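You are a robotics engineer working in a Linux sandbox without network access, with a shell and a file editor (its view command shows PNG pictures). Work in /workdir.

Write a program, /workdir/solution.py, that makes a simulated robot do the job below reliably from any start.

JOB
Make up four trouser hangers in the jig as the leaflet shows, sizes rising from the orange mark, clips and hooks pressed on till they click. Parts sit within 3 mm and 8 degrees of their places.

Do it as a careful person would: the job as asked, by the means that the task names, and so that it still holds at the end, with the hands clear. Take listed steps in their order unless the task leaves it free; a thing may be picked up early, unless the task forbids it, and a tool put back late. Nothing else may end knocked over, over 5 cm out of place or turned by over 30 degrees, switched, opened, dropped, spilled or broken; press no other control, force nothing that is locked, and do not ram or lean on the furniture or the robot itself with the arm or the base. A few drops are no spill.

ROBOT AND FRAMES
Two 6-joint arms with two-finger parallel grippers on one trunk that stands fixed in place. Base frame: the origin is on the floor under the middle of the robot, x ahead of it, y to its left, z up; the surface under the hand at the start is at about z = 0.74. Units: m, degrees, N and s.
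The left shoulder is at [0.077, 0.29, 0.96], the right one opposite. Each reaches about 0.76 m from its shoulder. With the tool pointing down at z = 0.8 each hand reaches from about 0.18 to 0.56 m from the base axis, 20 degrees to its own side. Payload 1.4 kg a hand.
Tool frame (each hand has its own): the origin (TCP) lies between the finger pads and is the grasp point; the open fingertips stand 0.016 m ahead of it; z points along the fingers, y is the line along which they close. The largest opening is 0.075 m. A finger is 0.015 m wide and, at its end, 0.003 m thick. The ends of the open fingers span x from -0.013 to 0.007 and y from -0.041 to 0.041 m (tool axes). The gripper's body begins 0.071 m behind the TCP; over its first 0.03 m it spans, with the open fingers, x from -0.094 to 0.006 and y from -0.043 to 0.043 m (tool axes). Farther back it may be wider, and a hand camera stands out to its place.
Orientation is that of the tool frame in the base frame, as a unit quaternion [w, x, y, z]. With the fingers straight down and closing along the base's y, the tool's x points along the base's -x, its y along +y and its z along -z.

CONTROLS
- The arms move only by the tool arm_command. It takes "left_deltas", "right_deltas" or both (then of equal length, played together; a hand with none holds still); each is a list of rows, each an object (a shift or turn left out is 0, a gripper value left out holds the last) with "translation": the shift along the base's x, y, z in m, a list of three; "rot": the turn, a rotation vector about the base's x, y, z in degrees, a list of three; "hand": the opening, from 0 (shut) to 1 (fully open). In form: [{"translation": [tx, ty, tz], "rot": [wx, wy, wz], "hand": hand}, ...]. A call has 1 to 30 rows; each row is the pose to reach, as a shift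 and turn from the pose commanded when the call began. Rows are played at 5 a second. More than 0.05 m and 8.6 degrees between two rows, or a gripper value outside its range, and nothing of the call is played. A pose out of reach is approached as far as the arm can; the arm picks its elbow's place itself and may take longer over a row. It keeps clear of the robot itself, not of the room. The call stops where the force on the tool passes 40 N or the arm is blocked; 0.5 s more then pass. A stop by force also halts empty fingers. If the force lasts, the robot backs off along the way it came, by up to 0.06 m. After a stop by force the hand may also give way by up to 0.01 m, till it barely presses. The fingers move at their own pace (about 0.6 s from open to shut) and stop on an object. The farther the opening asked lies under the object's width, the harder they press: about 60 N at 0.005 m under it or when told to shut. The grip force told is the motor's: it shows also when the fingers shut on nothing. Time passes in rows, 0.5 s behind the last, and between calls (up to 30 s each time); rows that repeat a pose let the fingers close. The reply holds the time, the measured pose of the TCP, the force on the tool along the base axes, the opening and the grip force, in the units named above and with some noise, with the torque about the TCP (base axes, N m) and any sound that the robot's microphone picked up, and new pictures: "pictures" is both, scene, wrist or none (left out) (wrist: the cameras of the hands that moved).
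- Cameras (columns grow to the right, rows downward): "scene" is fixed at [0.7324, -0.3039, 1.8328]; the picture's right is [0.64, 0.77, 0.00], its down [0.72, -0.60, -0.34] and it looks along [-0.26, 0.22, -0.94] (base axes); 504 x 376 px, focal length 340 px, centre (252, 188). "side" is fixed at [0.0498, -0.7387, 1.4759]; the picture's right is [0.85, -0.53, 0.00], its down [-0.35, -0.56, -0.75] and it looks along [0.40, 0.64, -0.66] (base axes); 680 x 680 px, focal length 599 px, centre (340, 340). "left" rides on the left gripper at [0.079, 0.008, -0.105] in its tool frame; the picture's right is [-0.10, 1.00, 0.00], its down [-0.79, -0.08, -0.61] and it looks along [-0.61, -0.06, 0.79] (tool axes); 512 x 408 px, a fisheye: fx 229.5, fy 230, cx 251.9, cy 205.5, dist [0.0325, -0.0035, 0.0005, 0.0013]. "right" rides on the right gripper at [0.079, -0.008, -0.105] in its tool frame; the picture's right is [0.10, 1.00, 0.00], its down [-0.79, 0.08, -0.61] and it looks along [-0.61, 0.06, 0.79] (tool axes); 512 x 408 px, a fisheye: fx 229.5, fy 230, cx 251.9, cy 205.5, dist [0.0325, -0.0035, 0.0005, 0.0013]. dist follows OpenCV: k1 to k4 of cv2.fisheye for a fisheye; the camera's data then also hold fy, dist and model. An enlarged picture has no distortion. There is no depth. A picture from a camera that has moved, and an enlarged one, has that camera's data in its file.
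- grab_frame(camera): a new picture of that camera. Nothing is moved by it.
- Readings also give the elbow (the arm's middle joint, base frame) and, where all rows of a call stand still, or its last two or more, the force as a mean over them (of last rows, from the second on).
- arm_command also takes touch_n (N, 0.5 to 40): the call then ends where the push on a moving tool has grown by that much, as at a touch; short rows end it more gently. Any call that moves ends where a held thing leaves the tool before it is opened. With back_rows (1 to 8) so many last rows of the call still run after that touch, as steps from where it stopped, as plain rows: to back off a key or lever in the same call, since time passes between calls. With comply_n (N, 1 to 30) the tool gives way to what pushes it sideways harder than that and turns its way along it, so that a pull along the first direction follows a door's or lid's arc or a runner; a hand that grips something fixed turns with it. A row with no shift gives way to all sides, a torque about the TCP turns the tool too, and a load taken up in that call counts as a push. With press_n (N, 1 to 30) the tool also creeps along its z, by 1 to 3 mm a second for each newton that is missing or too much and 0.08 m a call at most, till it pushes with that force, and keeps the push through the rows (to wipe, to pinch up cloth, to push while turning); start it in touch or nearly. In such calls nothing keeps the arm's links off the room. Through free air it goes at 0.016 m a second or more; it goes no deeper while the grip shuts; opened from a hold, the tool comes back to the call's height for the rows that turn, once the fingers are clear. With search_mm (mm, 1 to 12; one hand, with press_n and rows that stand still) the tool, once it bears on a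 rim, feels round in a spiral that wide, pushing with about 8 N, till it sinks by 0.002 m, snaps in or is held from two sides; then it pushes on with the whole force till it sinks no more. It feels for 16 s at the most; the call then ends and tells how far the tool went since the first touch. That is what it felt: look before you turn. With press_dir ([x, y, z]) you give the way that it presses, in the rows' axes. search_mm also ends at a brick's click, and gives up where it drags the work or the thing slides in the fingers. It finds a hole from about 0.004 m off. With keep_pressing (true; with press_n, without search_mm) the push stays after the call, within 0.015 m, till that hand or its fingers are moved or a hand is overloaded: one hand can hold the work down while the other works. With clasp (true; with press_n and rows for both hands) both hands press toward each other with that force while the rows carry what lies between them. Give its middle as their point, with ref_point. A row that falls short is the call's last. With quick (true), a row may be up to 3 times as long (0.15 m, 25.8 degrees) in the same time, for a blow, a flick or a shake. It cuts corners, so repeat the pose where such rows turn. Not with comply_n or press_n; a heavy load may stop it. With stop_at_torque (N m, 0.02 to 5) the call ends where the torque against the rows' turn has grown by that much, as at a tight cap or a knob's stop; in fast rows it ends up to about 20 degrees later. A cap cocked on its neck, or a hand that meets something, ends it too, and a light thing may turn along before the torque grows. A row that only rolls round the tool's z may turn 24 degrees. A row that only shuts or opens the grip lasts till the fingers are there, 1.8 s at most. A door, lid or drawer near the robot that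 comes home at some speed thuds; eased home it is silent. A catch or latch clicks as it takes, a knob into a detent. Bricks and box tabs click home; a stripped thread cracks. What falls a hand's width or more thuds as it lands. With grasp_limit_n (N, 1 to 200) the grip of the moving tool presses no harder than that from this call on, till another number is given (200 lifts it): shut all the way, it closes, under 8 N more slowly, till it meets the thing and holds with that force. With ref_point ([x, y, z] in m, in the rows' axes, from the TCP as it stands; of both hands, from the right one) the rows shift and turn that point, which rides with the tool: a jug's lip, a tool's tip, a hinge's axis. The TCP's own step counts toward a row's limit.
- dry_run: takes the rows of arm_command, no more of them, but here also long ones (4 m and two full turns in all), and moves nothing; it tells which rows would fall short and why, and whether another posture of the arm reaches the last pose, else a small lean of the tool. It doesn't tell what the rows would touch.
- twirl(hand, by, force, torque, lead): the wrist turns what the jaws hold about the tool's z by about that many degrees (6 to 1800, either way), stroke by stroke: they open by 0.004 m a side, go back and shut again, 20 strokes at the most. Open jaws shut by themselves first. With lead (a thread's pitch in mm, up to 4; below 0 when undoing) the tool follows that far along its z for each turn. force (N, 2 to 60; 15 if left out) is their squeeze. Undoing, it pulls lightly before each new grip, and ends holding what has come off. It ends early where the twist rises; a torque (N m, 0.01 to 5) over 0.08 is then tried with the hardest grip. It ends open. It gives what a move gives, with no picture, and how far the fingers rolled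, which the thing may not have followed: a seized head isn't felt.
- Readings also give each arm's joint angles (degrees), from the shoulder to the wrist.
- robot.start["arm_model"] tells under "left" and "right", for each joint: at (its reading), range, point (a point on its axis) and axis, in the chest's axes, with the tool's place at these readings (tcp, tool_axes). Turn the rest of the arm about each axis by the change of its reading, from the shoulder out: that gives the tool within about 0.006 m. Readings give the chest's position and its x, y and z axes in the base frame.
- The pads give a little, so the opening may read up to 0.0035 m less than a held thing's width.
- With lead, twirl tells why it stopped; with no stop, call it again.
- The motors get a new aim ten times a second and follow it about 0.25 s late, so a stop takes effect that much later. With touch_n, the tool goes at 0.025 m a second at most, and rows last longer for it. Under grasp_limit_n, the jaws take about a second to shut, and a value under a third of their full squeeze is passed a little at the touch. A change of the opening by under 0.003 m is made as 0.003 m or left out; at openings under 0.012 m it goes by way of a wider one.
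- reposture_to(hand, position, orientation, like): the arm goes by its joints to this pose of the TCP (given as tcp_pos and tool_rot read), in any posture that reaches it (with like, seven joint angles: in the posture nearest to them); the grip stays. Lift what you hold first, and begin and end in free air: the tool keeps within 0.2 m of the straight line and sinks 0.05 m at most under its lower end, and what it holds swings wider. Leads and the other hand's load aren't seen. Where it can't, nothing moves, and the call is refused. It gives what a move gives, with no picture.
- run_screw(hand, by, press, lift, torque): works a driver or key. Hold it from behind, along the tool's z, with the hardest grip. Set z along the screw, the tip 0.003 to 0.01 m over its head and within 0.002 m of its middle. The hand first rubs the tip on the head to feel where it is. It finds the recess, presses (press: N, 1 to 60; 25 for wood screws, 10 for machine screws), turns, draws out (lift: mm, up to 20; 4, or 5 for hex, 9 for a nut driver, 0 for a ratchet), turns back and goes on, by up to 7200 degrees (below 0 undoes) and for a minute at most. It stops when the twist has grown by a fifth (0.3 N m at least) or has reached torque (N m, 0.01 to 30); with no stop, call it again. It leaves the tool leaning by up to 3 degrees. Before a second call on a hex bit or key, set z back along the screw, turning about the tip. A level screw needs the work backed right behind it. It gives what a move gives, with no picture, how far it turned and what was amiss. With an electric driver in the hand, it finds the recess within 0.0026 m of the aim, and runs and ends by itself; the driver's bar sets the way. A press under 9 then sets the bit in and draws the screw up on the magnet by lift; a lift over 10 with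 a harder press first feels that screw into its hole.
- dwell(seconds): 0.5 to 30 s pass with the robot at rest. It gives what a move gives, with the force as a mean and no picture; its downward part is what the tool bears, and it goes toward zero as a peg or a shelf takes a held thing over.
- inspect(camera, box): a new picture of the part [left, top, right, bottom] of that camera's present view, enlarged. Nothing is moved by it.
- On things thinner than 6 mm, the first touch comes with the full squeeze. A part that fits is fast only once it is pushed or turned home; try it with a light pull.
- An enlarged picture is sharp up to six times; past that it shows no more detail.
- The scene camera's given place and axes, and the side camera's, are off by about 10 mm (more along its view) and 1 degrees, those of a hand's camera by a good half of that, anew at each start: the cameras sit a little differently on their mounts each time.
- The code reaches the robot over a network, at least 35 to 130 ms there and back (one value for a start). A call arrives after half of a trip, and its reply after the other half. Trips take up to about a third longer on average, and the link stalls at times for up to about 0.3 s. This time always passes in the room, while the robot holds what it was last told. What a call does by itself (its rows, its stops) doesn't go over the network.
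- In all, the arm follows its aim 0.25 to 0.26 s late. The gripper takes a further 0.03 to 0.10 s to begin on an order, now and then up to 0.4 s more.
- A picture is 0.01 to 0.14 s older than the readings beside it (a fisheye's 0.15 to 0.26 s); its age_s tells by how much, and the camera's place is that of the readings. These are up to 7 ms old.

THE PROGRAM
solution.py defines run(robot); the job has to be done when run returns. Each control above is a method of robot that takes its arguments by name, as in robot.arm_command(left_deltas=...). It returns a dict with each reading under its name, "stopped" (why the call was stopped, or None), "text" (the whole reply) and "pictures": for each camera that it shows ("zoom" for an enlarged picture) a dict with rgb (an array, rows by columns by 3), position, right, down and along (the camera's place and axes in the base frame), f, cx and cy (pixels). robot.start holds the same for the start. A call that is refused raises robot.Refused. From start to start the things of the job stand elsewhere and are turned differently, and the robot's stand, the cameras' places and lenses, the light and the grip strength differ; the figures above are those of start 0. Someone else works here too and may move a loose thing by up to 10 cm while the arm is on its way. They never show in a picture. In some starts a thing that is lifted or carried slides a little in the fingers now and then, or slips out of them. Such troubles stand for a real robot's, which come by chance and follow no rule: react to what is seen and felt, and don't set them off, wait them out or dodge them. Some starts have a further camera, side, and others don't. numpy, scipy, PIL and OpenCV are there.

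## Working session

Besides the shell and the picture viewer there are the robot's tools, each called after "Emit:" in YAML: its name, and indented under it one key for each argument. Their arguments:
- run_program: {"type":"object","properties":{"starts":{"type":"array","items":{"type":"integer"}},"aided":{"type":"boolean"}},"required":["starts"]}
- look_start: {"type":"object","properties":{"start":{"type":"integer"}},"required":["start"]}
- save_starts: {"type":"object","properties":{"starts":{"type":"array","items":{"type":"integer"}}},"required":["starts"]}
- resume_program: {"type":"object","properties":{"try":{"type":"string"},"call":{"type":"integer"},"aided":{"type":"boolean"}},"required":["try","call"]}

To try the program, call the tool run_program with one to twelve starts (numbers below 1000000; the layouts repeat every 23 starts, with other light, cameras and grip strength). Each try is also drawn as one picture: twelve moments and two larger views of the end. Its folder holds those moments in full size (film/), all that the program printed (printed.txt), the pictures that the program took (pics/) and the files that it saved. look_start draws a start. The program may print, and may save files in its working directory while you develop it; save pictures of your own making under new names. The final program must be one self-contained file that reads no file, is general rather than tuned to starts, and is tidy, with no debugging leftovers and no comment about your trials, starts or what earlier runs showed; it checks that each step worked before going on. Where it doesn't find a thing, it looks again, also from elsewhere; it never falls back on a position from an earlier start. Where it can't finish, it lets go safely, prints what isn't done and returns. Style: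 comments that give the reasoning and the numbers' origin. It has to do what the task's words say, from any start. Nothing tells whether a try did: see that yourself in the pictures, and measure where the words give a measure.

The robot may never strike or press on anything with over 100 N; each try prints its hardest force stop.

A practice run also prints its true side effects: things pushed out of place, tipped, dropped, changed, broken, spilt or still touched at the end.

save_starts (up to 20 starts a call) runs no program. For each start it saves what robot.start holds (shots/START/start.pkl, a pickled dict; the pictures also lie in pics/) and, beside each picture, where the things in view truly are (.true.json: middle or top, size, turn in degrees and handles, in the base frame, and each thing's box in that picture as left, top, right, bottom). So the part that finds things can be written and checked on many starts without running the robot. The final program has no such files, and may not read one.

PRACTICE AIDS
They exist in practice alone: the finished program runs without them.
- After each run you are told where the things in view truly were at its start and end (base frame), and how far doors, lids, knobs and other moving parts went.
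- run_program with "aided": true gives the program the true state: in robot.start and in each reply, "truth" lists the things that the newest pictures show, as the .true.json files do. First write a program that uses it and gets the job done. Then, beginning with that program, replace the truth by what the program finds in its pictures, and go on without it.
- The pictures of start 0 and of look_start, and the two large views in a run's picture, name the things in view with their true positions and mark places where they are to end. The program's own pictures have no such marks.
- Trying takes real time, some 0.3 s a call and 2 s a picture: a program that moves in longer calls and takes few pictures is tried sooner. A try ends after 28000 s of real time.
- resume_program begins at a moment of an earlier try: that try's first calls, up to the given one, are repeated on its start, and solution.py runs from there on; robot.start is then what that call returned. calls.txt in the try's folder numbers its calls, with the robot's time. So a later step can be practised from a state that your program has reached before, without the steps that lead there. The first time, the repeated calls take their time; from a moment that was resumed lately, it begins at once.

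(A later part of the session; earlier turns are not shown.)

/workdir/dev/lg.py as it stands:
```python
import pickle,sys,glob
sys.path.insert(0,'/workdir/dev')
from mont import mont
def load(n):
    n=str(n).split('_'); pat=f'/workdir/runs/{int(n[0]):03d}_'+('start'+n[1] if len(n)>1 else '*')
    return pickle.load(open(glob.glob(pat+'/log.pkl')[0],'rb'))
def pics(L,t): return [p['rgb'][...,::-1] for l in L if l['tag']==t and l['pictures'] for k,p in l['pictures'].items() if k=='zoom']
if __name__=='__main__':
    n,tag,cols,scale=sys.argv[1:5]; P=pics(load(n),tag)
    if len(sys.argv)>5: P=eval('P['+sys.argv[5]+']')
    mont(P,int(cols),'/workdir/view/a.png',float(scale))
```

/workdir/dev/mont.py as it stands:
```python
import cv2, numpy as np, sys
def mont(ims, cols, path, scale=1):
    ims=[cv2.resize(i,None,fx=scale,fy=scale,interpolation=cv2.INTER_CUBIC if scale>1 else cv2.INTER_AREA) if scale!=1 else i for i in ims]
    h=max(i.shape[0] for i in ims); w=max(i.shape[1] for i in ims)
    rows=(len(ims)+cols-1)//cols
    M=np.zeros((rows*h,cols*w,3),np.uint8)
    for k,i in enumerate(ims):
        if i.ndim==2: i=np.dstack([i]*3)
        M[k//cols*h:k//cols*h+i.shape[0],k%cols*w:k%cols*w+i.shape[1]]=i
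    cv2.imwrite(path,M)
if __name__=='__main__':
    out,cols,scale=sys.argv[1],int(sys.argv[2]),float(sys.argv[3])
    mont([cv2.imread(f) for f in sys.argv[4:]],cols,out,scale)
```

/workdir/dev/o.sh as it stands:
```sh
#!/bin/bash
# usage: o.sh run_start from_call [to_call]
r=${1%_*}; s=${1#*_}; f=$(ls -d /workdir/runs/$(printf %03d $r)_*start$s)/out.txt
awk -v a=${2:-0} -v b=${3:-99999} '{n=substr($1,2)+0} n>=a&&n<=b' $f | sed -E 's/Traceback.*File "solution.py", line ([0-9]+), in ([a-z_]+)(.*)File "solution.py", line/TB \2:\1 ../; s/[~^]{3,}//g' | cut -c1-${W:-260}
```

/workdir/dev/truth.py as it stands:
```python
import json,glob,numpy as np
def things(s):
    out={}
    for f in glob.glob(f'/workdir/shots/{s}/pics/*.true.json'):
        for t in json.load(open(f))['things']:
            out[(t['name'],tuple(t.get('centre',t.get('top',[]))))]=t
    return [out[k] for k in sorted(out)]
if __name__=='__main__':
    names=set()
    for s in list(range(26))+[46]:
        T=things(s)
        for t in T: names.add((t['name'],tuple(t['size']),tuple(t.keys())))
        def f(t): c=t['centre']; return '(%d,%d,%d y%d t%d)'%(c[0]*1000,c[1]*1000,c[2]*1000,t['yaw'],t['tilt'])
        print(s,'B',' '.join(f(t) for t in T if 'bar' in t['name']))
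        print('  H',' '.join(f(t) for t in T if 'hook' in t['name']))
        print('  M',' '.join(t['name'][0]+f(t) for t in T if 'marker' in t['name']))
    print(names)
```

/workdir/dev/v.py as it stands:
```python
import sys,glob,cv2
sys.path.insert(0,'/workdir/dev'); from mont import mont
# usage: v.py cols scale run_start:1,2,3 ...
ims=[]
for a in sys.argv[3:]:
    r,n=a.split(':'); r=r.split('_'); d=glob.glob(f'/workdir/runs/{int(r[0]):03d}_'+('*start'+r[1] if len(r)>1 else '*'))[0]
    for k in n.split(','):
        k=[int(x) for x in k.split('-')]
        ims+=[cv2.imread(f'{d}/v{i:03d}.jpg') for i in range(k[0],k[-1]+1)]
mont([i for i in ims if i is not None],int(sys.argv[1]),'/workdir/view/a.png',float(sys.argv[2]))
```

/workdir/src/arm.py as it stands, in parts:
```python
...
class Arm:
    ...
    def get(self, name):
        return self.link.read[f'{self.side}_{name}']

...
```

Emit:
run_program:
  starts: [3,8,11,12,14]

```text
start 3: the program ran to its end; ended at 123 s after 60 calls; force stops 0; side effects: none; picture: runs/018_start3/film.png
truly, at the start (base frame, m): hanger bar middle [0.285, 0.355, 0.768], turned -90.0 degrees; yellow size marker middle [0.252, -0.088, 0.757], turned 90.0 degrees; hanger bar middle [0.337, 0.355, 0.768], turned -90.0 degrees; green size marker middle [0.284, 0.024, 0.757], turned 126.0 degrees; hanger bar middle [0.389, 0.355, 0.768], turned -90.0 degrees; blue size marker middle [0.553, -0.202, 0.757], turned -155.0 degrees; hanger bar middle [0.466, 0.436, 0.768], turned -91.0 degrees; red size marker middle [0.318, -0.224, 0.757], turned -140.0 degrees; trouser clip middle [0.436, -0.149, 0.758], turned 133.0 degrees; trouser clip middle [0.252, -0.331, 0.758], turned -143.0 degrees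; swivel hook middle [0.549, 0.414, 0.755], turned 58.0 degrees; trouser clip middle [0.277, 0.137, 0.758], turned -92.0 degrees; trouser clip middle [0.356, -0.094, 0.758], turned 73.0 degrees; swivel hook middle [0.579, 0.334, 0.752], turned 133.0 degrees; trouser clip middle [0.546, -0.15, 0.758], turned 89.0 degrees; trouser clip middle [0.231, -0.238, 0.755], turned 127.0 degrees
truly, at the end (base frame, m): hanger bar middle [0.285, 0.355, 0.768], turned -90.0 degrees; yellow size marker middle [0.252, -0.088, 0.757], turned 90.0 degrees; hanger bar middle [0.337, 0.355, 0.768], turned -90.0 degrees; green size marker middle [0.284, 0.024, 0.757], turned 126.0 degrees; hanger bar middle [0.389, 0.355, 0.768], turned -90.0 degrees; blue size marker middle [0.553, -0.202, 0.757], turned -155.0 degrees; hanger bar middle [0.469, 0.413, 0.768], turned -97.0 degrees; red size marker middle [0.318, -0.224, 0.757], turned -140.0 degrees; trouser clip middle [0.436, -0.149, 0.758], turned 133.0 degrees; trouser clip middle [0.252, -0.331, 0.758], turned -143.0 degrees; swivel hook middle [0.549, 0.414, 0.755], turned 58.0 degrees; trouser clip middle [0.277, 0.137, 0.758], turned -92.0 degrees; trouser clip middle [0.356, -0.094, 0.758], turned 73.0 degrees; swivel hook middle [0.579, 0.334, 0.752], turned 133.0 degrees; trouser clip middle [0.546, -0.15, 0.758], turned 89.0 degrees; trouser clip middle [0.231, -0.238, 0.755], turned 127.0 degrees

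start 8: the program ran to its end; ended at 289 s after 185 calls; force stops 0; side effects: th hook2 is still touched; th bar3 is still touched; picture: runs/018_start8/film.png
truly, at the start (base frame, m): hanger bar middle [0.335, 0.355, 0.768], turned -90.0 degrees; yellow size marker middle [0.27, -0.334, 0.75], turned -78.0 degrees; hanger bar middle [0.3, 0.346, 0.768], turned 91.0 degrees; green size marker middle [0.539, -0.375, 0.753], turned -131.0 degrees; hanger bar middle [0.439, 0.355, 0.768], turned -90.0 degrees; blue size marker middle [0.502, -0.153, 0.757], turned -179.0 degrees; hanger bar middle [0.525, 0.376, 0.768], turned -95.0 degrees; red size marker middle [0.609, -0.315, 0.757], turned -158.0 degrees; trouser clip middle [0.325, 0.165, 0.758], turned 60.0 degrees; trouser clip middle [0.501, -0.092, 0.758], turned 130.0 degrees; swivel hook middle [0.638, 0.35, 0.75], turned -106.0 degrees; trouser clip middle [0.445, -0.245, 0.758], turned 5.0 degrees; trouser clip middle [0.288, -0.035, 0.757], turned -94.0 degrees; swivel hook middle [0.61, 0.266, 0.755], turned 0.0 degrees; trouser clip middle [0.522, -0.296, 0.758], turned -82.0 degrees; trouser clip middle [0.611, -0.148, 0.758], turned 178.0 degrees
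truly, at the end (base frame, m): hanger bar middle [0.335, 0.355, 0.768], turned -90.0 degrees; yellow size marker middle [0.27, -0.334, 0.75], turned -78.0 degrees; hanger bar middle [0.3, 0.346, 0.768], turned 91.0 degrees; green size marker middle [0.538, -0.375, 0.753], turned -130.0 degrees; hanger bar middle [0.439, 0.355, 0.768], turned -90.0 degrees; blue size marker middle [0.502, -0.153, 0.757], turned -179.0 degrees; hanger bar middle [0.568, 0.066, 0.808], turned -90.0 degrees; red size marker middle [0.609, -0.315, 0.757], turned -158.0 degrees; trouser clip middle [0.325, 0.165, 0.758], turned 60.0 degrees; trouser clip middle [0.501, -0.092, 0.758], turned 130.0 degrees; swivel hook middle [0.638, 0.35, 0.75], turned -106.0 degrees; trouser clip middle [0.445, -0.245, 0.758], turned 5.0 degrees; trouser clip middle [0.288, -0.035, 0.757], turned -94.0 degrees; swivel hook middle [0.61, 0.266, 0.755], turned 0.0 degrees; trouser clip middle [0.57, 0.141, 0.795], turned -90.0 degrees; trouser clip middle [0.611, -0.148, 0.758], turned 178.0 degrees

start 11: the program ran to its end; ended at 302 s after 212 calls; force stops 0; side effects: th hook2 is still touched; picture: runs/018_start11/film.png
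truly, at the start (base frame, m): hanger bar middle [0.285, 0.305, 0.768], turned -90.0 degrees; yellow size marker middle [0.437, -0.391, 0.757], turned 5.0 degrees; hanger bar middle [0.337, 0.305, 0.768], turned -90.0 degrees; green size marker middle [0.576, -0.042, 0.757], turned -105.0 degrees; hanger bar middle [0.389, 0.305, 0.768], turned -90.0 degrees; blue size marker middle [0.341, -0.282, 0.757], turned 177.0 degrees; hanger bar middle [0.441, 0.305, 0.768], turned -90.0 degrees; red size marker middle [0.529, -0.217, 0.757], turned -122.0 degrees; trouser clip middle [0.28, -0.045, 0.758], turned -144.0 degrees; trouser clip middle [0.272, -0.149, 0.758], turned 88.0 degrees; swivel hook middle [0.575, 0.269, 0.751], turned -148.0 degrees; trouser clip middle [0.262, -0.289, 0.758], turned -179.0 degrees; trouser clip middle [0.415, -0.161, 0.758], turned -165.0 degrees; swivel hook middle [0.229, 0.288, 0.749], turned 133.0 degrees; trouser clip middle [0.404, -0.273, 0.758], turned 121.0 degrees; trouser clip middle [0.527, -0.382, 0.758], turned 106.0 degrees
truly, at the end (base frame, m): hanger bar middle [0.285, 0.305, 0.768], turned -90.0 degrees; yellow size marker middle [0.437, -0.391, 0.757], turned 5.0 degrees; hanger bar middle [0.337, 0.305, 0.768], turned -90.0 degrees; green size marker middle [0.576, -0.042, 0.757], turned -105.0 degrees; hanger bar middle [0.389, 0.305, 0.768], turned -90.0 degrees; blue size marker middle [0.341, -0.282, 0.757], turned 177.0 degrees; hanger bar middle [0.519, 0.015, 0.808], turned -90.0 degrees; red size marker middle [0.529, -0.217, 0.757], turned -122.0 degrees; trouser clip middle [0.28, -0.045, 0.758], turned -144.0 degrees; trouser clip middle [0.272, -0.149, 0.758], turned 88.0 degrees; swivel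 hook middle [0.575, 0.269, 0.751], turned -148.0 degrees; trouser clip middle [0.262, -0.289, 0.758], turned -179.0 degrees; trouser clip middle [0.415, -0.161, 0.758], turned -165.0 degrees; swivel hook middle [0.229, 0.288, 0.749], turned 133.0 degrees; trouser clip middle [0.404, -0.273, 0.758], turned 121.0 degrees; trouser clip middle [0.519, 0.09, 0.795], turned 90.0 degrees

start 12: the program ran to its end; ended at 293 s after 207 calls; force stops 0; side effects: th hook1 is still touched; th bar3 is still touched; picture: runs/018_start12/film.png
truly, at the start (base frame, m): hanger bar middle [0.335, 0.355, 0.768], turned -90.0 degrees; yellow size marker middle [0.609, -0.341, 0.757], turned -119.0 degrees; hanger bar middle [0.387, 0.355, 0.768], turned -90.0 degrees; green size marker middle [0.361, -0.1, 0.757], turned 106.0 degrees; hanger bar middle [0.439, 0.355, 0.768], turned -90.0 degrees; blue size marker middle [0.566, -0.341, 0.757], turned -169.0 degrees; hanger bar middle [0.64, 0.234, 0.759], turned -90.0 degrees; red size marker middle [0.46, -0.239, 0.757], turned 108.0 degrees; trouser clip middle [0.286, -0.121, 0.756], turned -73.0 degrees; trouser clip middle [0.407, -0.361, 0.758], turned -93.0 degrees; swivel hook middle [0.565, 0.24, 0.755], turned -95.0 degrees; trouser clip middle [0.622, -0.096, 0.758], turned 175.0 degrees; trouser clip middle [0.379, -0.246, 0.758], turned 85.0 degrees; swivel hook middle [0.581, 0.464, 0.755], turned -32.0 degrees; trouser clip middle [0.574, -0.194, 0.758], turned -20.0 degrees; trouser clip middle [0.48, -0.348, 0.758], turned 143.0 degrees
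truly, at the end (base frame, m): hanger bar middle [0.335, 0.355, 0.768], turned -90.0 degrees; yellow size marker middle [0.609, -0.341, 0.757], turned -119.0 degrees; hanger bar middle [0.387, 0.355, 0.768], turned -90.0 degrees; green size marker middle [0.361, -0.1, 0.757], turned 106.0 degrees; hanger bar middle [0.439, 0.355, 0.768], turned -90.0 degrees; blue size marker middle [0.566, -0.341, 0.757], turned -169.0 degrees; hanger bar middle [0.569, 0.065, 0.808], turned -90.0 degrees; red size marker middle [0.46, -0.239, 0.757], turned 108.0 degrees; trouser clip middle [0.285, -0.121, 0.756], turned -73.0 degrees; trouser clip middle [0.57, 0.14, 0.795], turned -90.0 degrees; swivel hook middle [0.565, 0.24, 0.755], turned -95.0 degrees; trouser clip middle [0.622, -0.096, 0.758], turned 175.0 degrees; trouser clip middle [0.379, -0.246, 0.758], turned 85.0 degrees; swivel hook middle [0.566, 0.065, 0.86], turned -83.0 degrees; trouser clip middle [0.574, -0.194, 0.758], turned -20.0 degrees; trouser clip middle [0.481, -0.348, 0.758], turned 143.0 degrees

start 14: the program ran to its end; ended at 222 s after 136 calls; force stops 0; side effects: th clip20 is still touched; picture: runs/018_start14/film.png
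truly, at the start (base frame, m): hanger bar middle [0.295, 0.236, 0.768], turned 92.0 degrees; yellow size marker middle [0.5, -0.293, 0.757], turned -53.0 degrees; hanger bar middle [0.387, 0.305, 0.768], turned -90.0 degrees; green size marker middle [0.476, -0.244, 0.757], turned -45.0 degrees; hanger bar middle [0.439, 0.305, 0.768], turned -90.0 degrees; blue size marker middle [0.387, -0.233, 0.757], turned -32.0 degrees; hanger bar middle [0.491, 0.305, 0.768], turned -90.0 degrees; red size marker middle [0.402, -0.179, 0.757], turned 52.0 degrees; trouser clip middle [0.62, -0.243, 0.758], turned -80.0 degrees; trouser clip middle [0.316, -0.065, 0.758], turned 27.0 degrees; swivel hook middle [0.568, 0.429, 0.754], turned -127.0 degrees; trouser clip middle [0.618, -0.174, 0.758], turned -10.0 degrees; trouser clip middle [0.596, -0.369, 0.758], turned -91.0 degrees; swivel hook middle [0.581, 0.371, 0.755], turned -60.0 degrees; trouser clip middle [0.513, -0.175, 0.758], turned -47.0 degrees; trouser clip middle [0.275, -0.118, 0.754], turned 41.0 degrees
truly, at the end (base frame, m): hanger bar middle [0.295, 0.236, 0.768], turned 92.0 degrees; yellow size marker middle [0.5, -0.293, 0.757], turned -53.0 degrees; hanger bar middle [0.387, 0.305, 0.768], turned -90.0 degrees; green size marker middle [0.476, -0.244, 0.757], turned -45.0 degrees; hanger bar middle [0.439, 0.305, 0.768], turned -90.0 degrees; blue size marker middle [0.387, -0.233, 0.757], turned -32.0 degrees; hanger bar middle [0.571, 0.015, 0.808], turned -90.0 degrees; red size marker middle [0.402, -0.179, 0.757], turned 52.0 degrees; trouser clip middle [0.62, -0.243, 0.758], turned -80.0 degrees; trouser clip middle [0.316, -0.065, 0.758], turned 27.0 degrees; swivel hook middle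 [0.568, 0.429, 0.754], turned -127.0 degrees; trouser clip middle [0.618, -0.174, 0.758], turned -10.0 degrees; trouser clip middle [0.596, -0.369, 0.758], turned -91.0 degrees; swivel hook middle [0.581, 0.371, 0.755], turned -60.0 degrees; trouser clip middle [0.57, 0.09, 0.795], turned -91.0 degrees; trouser clip middle [0.275, -0.118, 0.754], turned 41.0 degrees
```

```bash
cd /workdir; W=150 dev/o.sh 18_12 120 | grep -v -e ' jig ' ; echo; W=200 dev/o.sh 18_3 57; echo;  W=200 dev/o.sh 18_14 130
```

```text
c122 p31 clip 28 [-1.4 -1. 37.5] [-2.1, -0.1, 9.2]
c124 p31 clip 15 [ 0.4 1. 28. ] [-7.0, 2.3, 27.4]
c126 p31 clip 10 [2.3 1.3 2.9] [-4.1, 0.8, 20.1]
c127 p31 held left 0.74 [-1. 0.3 0.6] [ 0.5 1.9 -0.4]
c130 p32 watch left 0.87 [3.1 0.2 1. ] [ 0.1 -0.4 0.9]
c130 p33 clip at [ 3.3 0.3 1. 0.1 -0.4 0.9]
c135 p33 poke 12 [-1.2 1.5 11.6] [0.5, 0.1, -0.4]
c137 p33 poke 8 [0.5 0.1 8.7] [-0.8, 0.1, 1.0]
c139 p33 poke 5 [ 3.5 -1. 7.3] [0.6, 0.3, 2.3]
c141 p33 poke 2 [ 4.6 -0.4 5.7] [-1.6, 0.8, 5.6]
c143 p34 clippress 4 [-0.7 0.1 -0.8] [-0.5, 0.4, 6.9]
c144 p34 clippress 8 [-1.8 0.6 -2. ] [0.9, 0.1, 12.3]
c145 p34 ! ['heard: snap']
c145 p34 clippress 12 [-3.5 0.3 -3.4] [1.8, -0.4, 12.2]
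c146 p34 clippress 16 [-4. 1.2 -4.8] [1.0, -0.7, 17.0]
c147 p34 clippress 20 [-5. 2. -6.2] [1.2, -0.8, 19.0]
c148 p34 clippress 24 [-6.9 2. -8.1] [3.1, -0.6, 21.1]
c149 p34 clippress 28 [-7.5 1.1 -9. ] [3.1, -1.3, 24.0]
c150 p34 clippress 32 [ -8.4 1.5 -11.5] [3.8, -0.7, 23.8]
c151 p34 clippress 16 [-4.5 0.2 -4.7] [-0.3, 0.4, 16.0]
c152 p34 clippress 0 [-1.4 -1.2 0.2] [-2.3, 0.3, 2.7]
c155 p35 watch left 0.83 [-1.7 -0.7 -1.2] [ 0. 0.3 -1.4]
c155 p36 clip at [ 1.4 -0.4 -0.1 0.2 -0.1 -0.4]
c157 p36 examine hook [1.18, 1.17] [ 1.2 -1.2 -0.6]
c157 p37 route pass 7.7 left hold[ 0. 20. 75.] w4 yaw67 lean35 tilt0
c159 p37 pre left 0.56 [-0.5 2.5 2.4] [ 0.4 -1.2 0. ]
c162 p38 closed 0.0028 0.004 55.7 [ 0.1 -0.3 -0.3 -0.1 -0.1 0.4] [0.1, 0.4, 0.8]
c164 p38 held left 0.51 [-3.1 8.9 2.1] [-2.9 -4.7 11.5]
c164 p39 step pass 3.6 right hold[ 0. 0. 20.] w15
c168 p39 offer right 0.67 [-6.1 0.5 4.8] [-1.4 -0.4 1.2]
c171 p40 closed 0.0136 0.015 45.6 [ 0.8 0.7 0.4 -0.1 -0.2 -0.1] [0.1, -0.1, -0.2]
c174 p40 held right 0.62 [-0.5 -0.5 0.2] [ 0.1 -0.1 1.4]
c174 p41 step fit 1.0 right hold[ 0. 0. 20.] w15 yaw-1 lean64 tilt0
c177 p42 held right 0.62 [0.3 0.1 0.2] [ 0.2 -0.1 0.1]
c178 p43 target right 0.53 [-0.3 -1. -0.9] [ 0. -0.1 0.1]
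c189 p45 hook 11 [ 0.3 0.4 13.6] [0.0, -0.4, -0.2]
c191 p45 hook 8 [ 2.5 -0. 12.6] [-0.4, -0.9, 2.9]
c193 p45 hook 5 [ 3. 1.7 12. ] [-0.3, -1.3, 5.1]
c195 p45 hook 2 [ 4.9 0.7 10.5] [-2.7, -1.4, 8.8]
c197 p45 hook 0 [5.7 0.8 9. ] [-2.9, -2.2, 11.7]
c199 p46 hookpress 4 [-0.6 0.1 -2.4] [-3.4, -1.2, 14.8]
c200 p46 ! ['heard: snap']
c200 p46 hookpress 8 [ -6.7 -0.8 -17.7] [-1.0, -0.2, 12.5]
c201 p46 hookpress 12 [ -8. 0.2 -19.6] [-0.5, -0.1, 18.3]
c202 p46 hookpress 16 [ -9.7 -0.7 -23. ] [0.6, -0.4, 21.1]
c203 p46 hookpress 20 [-10. -2.2 -27.6] [-2.1, -1.7, 23.2]
c204 p46 hookpress 24 [-11.1 -2.3 -31.5] [-1.3, -1.5, 25.0]
c205 p46 hookpress 28 [-14.7 -2.6 -41.6] [2.5, 0.3, 25.1]
c206 p46 hookpress 32 [-16.5 -3.2 -45.5] [1.7, 1.3, 27.4]
c206 p46 END real 451 s cpu 23 s

c57 p16 closed 0.0101 0.012 52.7 [-0.2 0.1 -0.5 0.2 -0.4 -0. ] [-1.1, -0.2, 3.8]
c59 p16 held left 0.71 [ 0.7 -0.4 0.4] [-0.6 -2.9 -1.2]
c59 p17 step fit 0.0 left hold[ 0. 0. 32.] w12 yaw-27 lean22 tilt0
c60 p17 ! ['stopped in row 4 (left hand): the held thing left the tool; the commanded pose is now the measured one']
c60 p17 short [22.5 32.6 98.2 33.4 20.2 48.1] [-26.6 46.1 66.9 43.6 1.4 -1.1] [ 9.8 27.6 98. 35.9 16.2 36.8] time_s: 122.6 left_tcp_pos: [0.4771, 0.3507, 0.8603] left_tool_rot: [0.201, 0.25, 0.945, -0
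c60 p17 TB aim:1632 .. 1310, in travel raise Trouble('the arm was stopped on its way') <run_path>.Trouble: the arm was stopped on its way
c60 p17 END real 126 s cpu 14 s

c130 p34 clippress 12 [-3.2 0.5 -4.5] [-0.7, 0.1, 15.2]
c131 p34 clippress 16 [-3.9 0.7 -5.6] [-1.7, 0.9, 18.8]
c132 p34 clippress 20 [-5.7 1.7 -8. ] [-2.2, 0.8, 22.7]
c133 p34 clippress 24 [ -6.7 1.4 -10.2] [-0.8, 0.0, 23.7]
c134 p34 clippress 28 [ -8.2 2. -13.2] [0.3, -0.9, 24.5]
c135 p34 clippress 32 [ -8.9 2. -15. ] [0.3, 1.9, 24.6]
c135 p34 END real 299 s cpu 20 s
```

```bash
cd /workdir && for s in 8 11; do W=150 dev/o.sh 18_$s 100 | grep -v -e ' jig ' -e clippress -e 'clip [0-9]' | tail -32; echo; done
```

```text
c121 p33 poke 5 [ 2.1 -0.6 7.7] [-0.9, 1.4, 2.2]
c123 p33 poke 2 [ 5.7 -0.5 6. ] [-1.2, 0.6, 5.8]
c127 p34 ! ['heard: snap']
c137 p35 watch left 0.89 [ 0.7 -0. -0.9] [-0. -0. -0.5]
c137 p36 clip at [ 1.5 -1.4 1. 0.1 0.1 -0.4]
c139 p36 examine hook [1.21, 1.24] [ 0.1 -3.8 -1.2]
c139 p37 route pass 6.6 left hold[ 0. -19. 77.] w4 yaw13 lean0 tilt0
c141 p37 pre left 0.62 [ 2.2 2.2 -0.2] [ 0.3 -0.7 0.1]
c144 p38 closed 0.0044 0.004 50.0 [-2.2 -0.5 0.1 -0.2 0.4 0.2] [0.2, 1.2, 0.3]
c146 p38 held left 0.56 [ 6.2 -4.8 -3.1] [-1.2 0.7 10.3]
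c146 p39 step pass 3.7 right hold[ 0. 0. 20.] w15
c150 p39 offer right 0.64 [ 5.5 2.3 -1.8] [-1. -0.6 -0.2]
c154 p40 closed 0.0137 0.015 50.0 [ 0.8 -1.1 -1. 0.2 -0. -0.1] [-0.1, -0.3, 0.4]
c157 p40 held right 0.66 [-0.4 2.8 1.9] [2.8 0.1 2.1]
c157 p41 step fit 0.9 right hold[ 0. 0. 20.] w15 yaw-1 lean61 tilt0
c161 p42 held right 0.59 [ 0.7 -0. 0.2] [ 0.1 -0.3 0. ]
c162 p43 target right 0.61 [-0.7 1. -1.1] [ 0.1 -0.1 -0. ]
c167 p45 hook 11 [ 1.3 1. 13.2] [-0.3, -0.8, 1.4]
c169 p45 hook 8 [ 3.2 1.1 12.5] [-1.3, -0.6, 3.9]
c171 p45 hook 5 [ 3.7 0.7 11.7] [-0.7, -0.5, 4.7]
c173 p45 hook 2 [ 3.8 1.3 10.5] [0.0, -0.3, 8.4]
c175 p45 hook 0 [7. 1.6 8.8] [-2.7, -1.9, 11.0]
c177 p46 hookpress 4 [ 0.5 -0.6 -2.2] [-2.9, -2.2, 14.3]
c178 p46 hookpress 8 [ 0.1 0.5 -4.3] [-1.0, -0.3, 16.8]
c179 p46 hookpress 12 [-0.7 -0.1 -8. ] [-0.9, -0.8, 19.2]
c180 p46 hookpress 16 [ -4.9 -0.1 -26.5] [8.4, 0.4, 12.2]
c181 p46 hookpress 20 [ -7.1 -0.9 -30.6] [8.3, -0.5, 15.9]
c182 p46 hookpress 24 [ -7.6 -1.5 -33.2] [7.5, -1.1, 21.6]
c183 p46 hookpress 28 [ -9.1 -2.6 -38.5] [8.6, 0.8, 23.0]
c184 p46 hookpress 32 [-10.4 -3.5 -42.8] [7.4, 1.2, 25.3]
c184 p46 END real 426 s cpu 24 s

c141 p33 poke 2 [ 2.9 -1.2 5.6] [-1.2, 1.4, 6.8]
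c144 p34 ! ['heard: snap']
c155 p35 watch left 0.86 [ 0.6 0.7 -1.2] [-0. 0.2 0.2]
c155 p36 clip at [1.8 0.3 0.4 0.1 0.1 0.2]
c162 p36 examine hook [1.02, 1.03] [ 0.5 -0.4 0.5]
c162 p37 route pass 7.4 left hold[ 0. -18. 64.] w4 yaw-66 lean10 tilt0
c164 p37 pre left 0.48 [ 0.9 -0.8 -0. ] [-1. 0.2 -0.5]
c167 p38 closed 0.0038 0.004 58.6 [ 0.2 0. -0. 0.1 0.2 0. ] [-0.6, -0.5, 1.9]
c169 p38 held left 0.56 [-3.8 -2.6 -1.3] [-2.3 1.8 8.9]
c169 p39 step pass 3.7 right hold[ 0. 0. 20.] w15
c172 p39 offer right 0.73 [-0.9 2.2 0.3] [ 0.5 0.1 -0.5]
c175 p40 closed 0.0134 0.015 48.6 [ 0.7 0.1 0.6 0.1 0.1 -0.1] [0.5, -0.1, -0.2]
c178 p40 held right 0.7 [-1.2 0.2 -1.9] [-1.1 0.2 0.5]
c178 p41 step fit 1.1 right hold[ 0. 0. 20.] w15 yaw150 lean-31 tilt0
c183 p42 held right 0.69 [ 0.5 -0. -0.4] [-0. -0.3 0.3]
c184 p43 target right 0.69 [0.7 0.3 0.1] [-0. -0.1 0. ]
c194 p45 hook 11 [-0. -0.5 12.6] [-0.4, -0.3, -0.5]
c196 p45 hook 8 [0.3 0.1 8.5] [-0.9, -0.3, 0.5]
c198 p45 hook 5 [ 0.5 -0.3 3.4] [-2.8, -3.3, -0.1]
c200 p45 hook 2 [ 0.4 -0.2 3. ] [-0.5, 0.1, -1.2]
c202 p45 hook 0 [-0. 1.1 0.1] [-1.1, -0.4, -0.7]
c204 p46 hookpress 4 [-1.7 0. -2.6] [0.9, -0.3, 3.1]
c205 p46 hookpress 8 [-2.7 -0.1 -4.4] [1.8, 1.0, 5.5]
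c206 p46 hookpress 12 [-4.1 0.7 -5.7] [1.6, -1.0, 5.9]
c207 p46 hookpress 16 [-4.5 0.8 -7.3] [0.4, 0.0, 10.1]
c208 p46 ! ['heard: snap']
c208 p46 hookpress 20 [-5.2 1.8 -9.3] [2.3, -0.1, 11.9]
c209 p46 hookpress 24 [ -5.4 2.3 -10.2] [2.5, 0.6, 15.2]
c210 p46 hookpress 28 [ -6.8 2. -12.5] [3.8, 0.5, 16.7]
c211 p46 hookpress 32 [ -7.9 2. -13.8] [3.8, 0.7, 20.4]
c211 p46 END real 412 s cpu 24 s
```

```bash
cd /workdir; python3 dev/v.py 3 0.9 18_12:42,44,45 18_8:44,45 18_11:44; python3 - <<'E'
import json,glob
f=sorted(glob.glob('/workdir/shots/11/pics/*scene*.true.json')+glob.glob('/workdir/shots/11/*scene*.true.json'))[0]
d=json.load(open(f)); d=d if isinstance(d,list) else d.get('things',d)
seen=set()
for t in d:
    if t['name'] not in seen: seen.add(t['name']); print(t)
E
```

```text
{'name': 'hanger bar', 'centre': [0.285, 0.305, 0.768], 'size': [0.24, 0.02, 0.038], 'yaw': -90.0, 'tilt': 0, 'foot_top_z': [0.749, 0.787], 'box': [107, 131, 189, 178]}
{'name': 'yellow size marker', 'centre': [0.437, -0.391, 0.757], 'size': [0.022, 0.022, 0.016], 'yaw': 5.0, 'tilt': 0, 'foot_top_z': [0.749, 0.765], 'box': [410, 226, 421, 235]}
{'name': 'green size marker', 'centre': [0.576, -0.042, 0.757], 'size': [0.022, 0.022, 0.016], 'yaw': -105.0, 'tilt': 0, 'foot_top_z': [0.749, 0.765], 'box': [313, 116, 322, 126]}
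{'name': 'blue size marker', 'centre': [0.341, -0.282, 0.757], 'size': [0.022, 0.022, 0.016], 'yaw': 177.0, 'tilt': 0, 'foot_top_z': [0.749, 0.765], 'box': [355, 239, 365, 248]}
{'name': 'red size marker', 'centre': [0.529, -0.217, 0.757], 'size': [0.022, 0.022, 0.016], 'yaw': -122.0, 'tilt': 0, 'foot_top_z': [0.749, 0.765], 'box': [365, 162, 375, 172]}
{'name': 'trouser clip', 'centre': [0.28, -0.045, 0.758], 'size': [0.022, 0.019, 0.056], 'yaw': -144.0, 'tilt': 88, 'foot_top_z': [0.747, 0.768], 'box': [254, 214, 278, 226]}
{'name': 'swivel hook', 'centre': [0.575, 0.269, 0.751], 'size': [0.045, 0.015, 0.094], 'yaw': -148.0, 'tilt': 89, 'foot_top_z': [0.743, 0.759], 'box': [197, 61, 232, 77]}
```

View /workdir/view/a.png

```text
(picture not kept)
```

```bash
cd /workdir && W=110 dev/o.sh 18_14 105 129; W=110 dev/o.sh 18_12 112 121;  for s in 8 11; do grep -e clippress -e snap -e 'clip [0-9]' runs/018_start$s/out.txt | cut -d' ' -f3- | tr '\n' ';'; echo; done; python3 - <<'E'
import cv2
a=cv2.imread('/workdir/runs/018_start14/film.png'); print(a.shape)
b=cv2.imread('/workdir/runs/018_start12/film.png')
import numpy as np
h=a.shape[0]; cv2.imwrite('/workdir/view/a.png',np.vstack([a[h-520:],b[h-520:]]))
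E
```

```text
c107 p31 clip 28 [ 0.1 -0.2 28.4] [0.0, -0.3, 0.9]
c109 p31 clip 15 [ 0.3 0.7 14.6] [-0.3, 0.3, 0.1]
c111 p31 clip 10 [ 0.1 -0.2 10.2] [1.6, -0.6, 0.7]
c112 p31 held left 0.8 [ 0.2 0. -0.2] [0. 0.2 0. ]
c115 p32 watch left 0.89 [ 0.1 -2.7 1.4] [ 0.2 -0.1 0.3]
c115 p33 clip at [ 0.1 -2.6 1.4 0.2 -0.1 0.3]
c120 p33 poke 12 [ 0.3 0.1 12.1] [-0.2, 0.7, -0.2]
c122 p33 poke 8 [0.8 0.1 8.4] [0.0, 0.2, 1.4]
c124 p33 poke 5 [ 2.5 -1. 7.4] [-0.2, 0.1, 2.5]
c126 p33 poke 2 [ 4. -1.6 6.1] [0.1, -0.7, 6.8]
c128 p34 clippress 4 [-0.6 -0.3 -0.9] [-0.4, 0.3, 9.2]
c129 p34 ! ['heard: snap']
c129 p34 clippress 8 [-1.1 0.6 -2.9] [-1.1, 0.3, 13.7]
c112 p27 held left 0.59 [-0.4 1.9 0.4] [-0.3 -0.1 0. ]
c112 p28 step fit 0.1 left hold[ 0. 0. 45.] w22 yaw0 lean24 tilt0
c114 p28 jig left 0.59 [-0.2 -0.3 0.3 -0.2 0.1 -0.3] 1
c115 p29 held left 0.73 [-0.3 -0.1 0.2] [-0.2 -0.3 -0.4]
c116 p30 target left 0.27 [0. 0. 0.] [0. 0. 0.]
clip 28 [-0.2 -0.2 29. ] [-0.2, 0.3, 0.8];clip 15 [ 0. -0.3 16.5] [0.1, 0.6, 0.7];clip 10 [ 0.7 0.1 10.2] [0.6, -0.8, -0.6];clippress 4 [-0.7 0.3 -1.1] [-0.6, 0.2, 9.1];clippress 8 [-1.6 0.2 -2.2] [0.0, -0.4, 13.0];! ['heard: snap'];clippress 12 [-3.6 1.4 -3.9] [0.4, -1.3, 14.3];clippress 16 [-4.3 1.1 -5. ] [0.7, -0.5, 18.9];clippress 20 [-6.4 1.4 -7.6] [-0.2, 0.0, 18.5];clippress 24 [-7.3 0.3 -8.6] [1.2, 0.0, 23.1];clippress 28 [ -8.5 0.4 -11.5] [3.3, -0.6, 24.1];clippress 32 [-10.1 -0.4 -14.5] [2.5, 1.0, 25.9];clippress 16 [-4.7 -0.8 -5.4] [-1.6, -0.1, 18.6];clippress 0 [-0.6 1.4 -0.5] [-0.4, 0.0, 2.4];
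clip 28 [ 0.4 -0. 30.3] [-0.8, 0.0, 0.5];clip 15 [ 0.3 -0.7 14. ] [0.9, -0.3, -0.1];clip 10 [ 0.2 -0.2 9.6] [0.8, 0.0, -0.2];clippress 4 [-0.1 0.4 -0.8] [-0.9, 1.6, 9.9];! ['heard: snap'];clippress 8 [-1.2 0.5 -2.4] [-0.4, 0.4, 12.4];clippress 12 [-2.1 0.7 -3.1] [0.0, -0.6, 14.6];clippress 16 [-3.1 0.8 -4.1] [0.2, 1.2, 18.7];clippress 20 [-5. 2.1 -6.3] [0.2, -0.5, 21.8];clippress 24 [-5.5 2.4 -7.5] [0.1, -0.5, 24.7];clippress 28 [-6.8 2.4 -9.5] [-0.4, -1.2, 25.1];clippress 32 [ -7.7 3. -12.5] [1.5, 0.2, 25.0];clippress 16 [-3.1 0.4 -4.8] [-1.6, 1.6, 20.1];clippress 0 [ 0.5 -0.2 -0.9] [-1.5, -0.1, 9.1];! ['heard: snap'];
(1000, 1280, 3)
```

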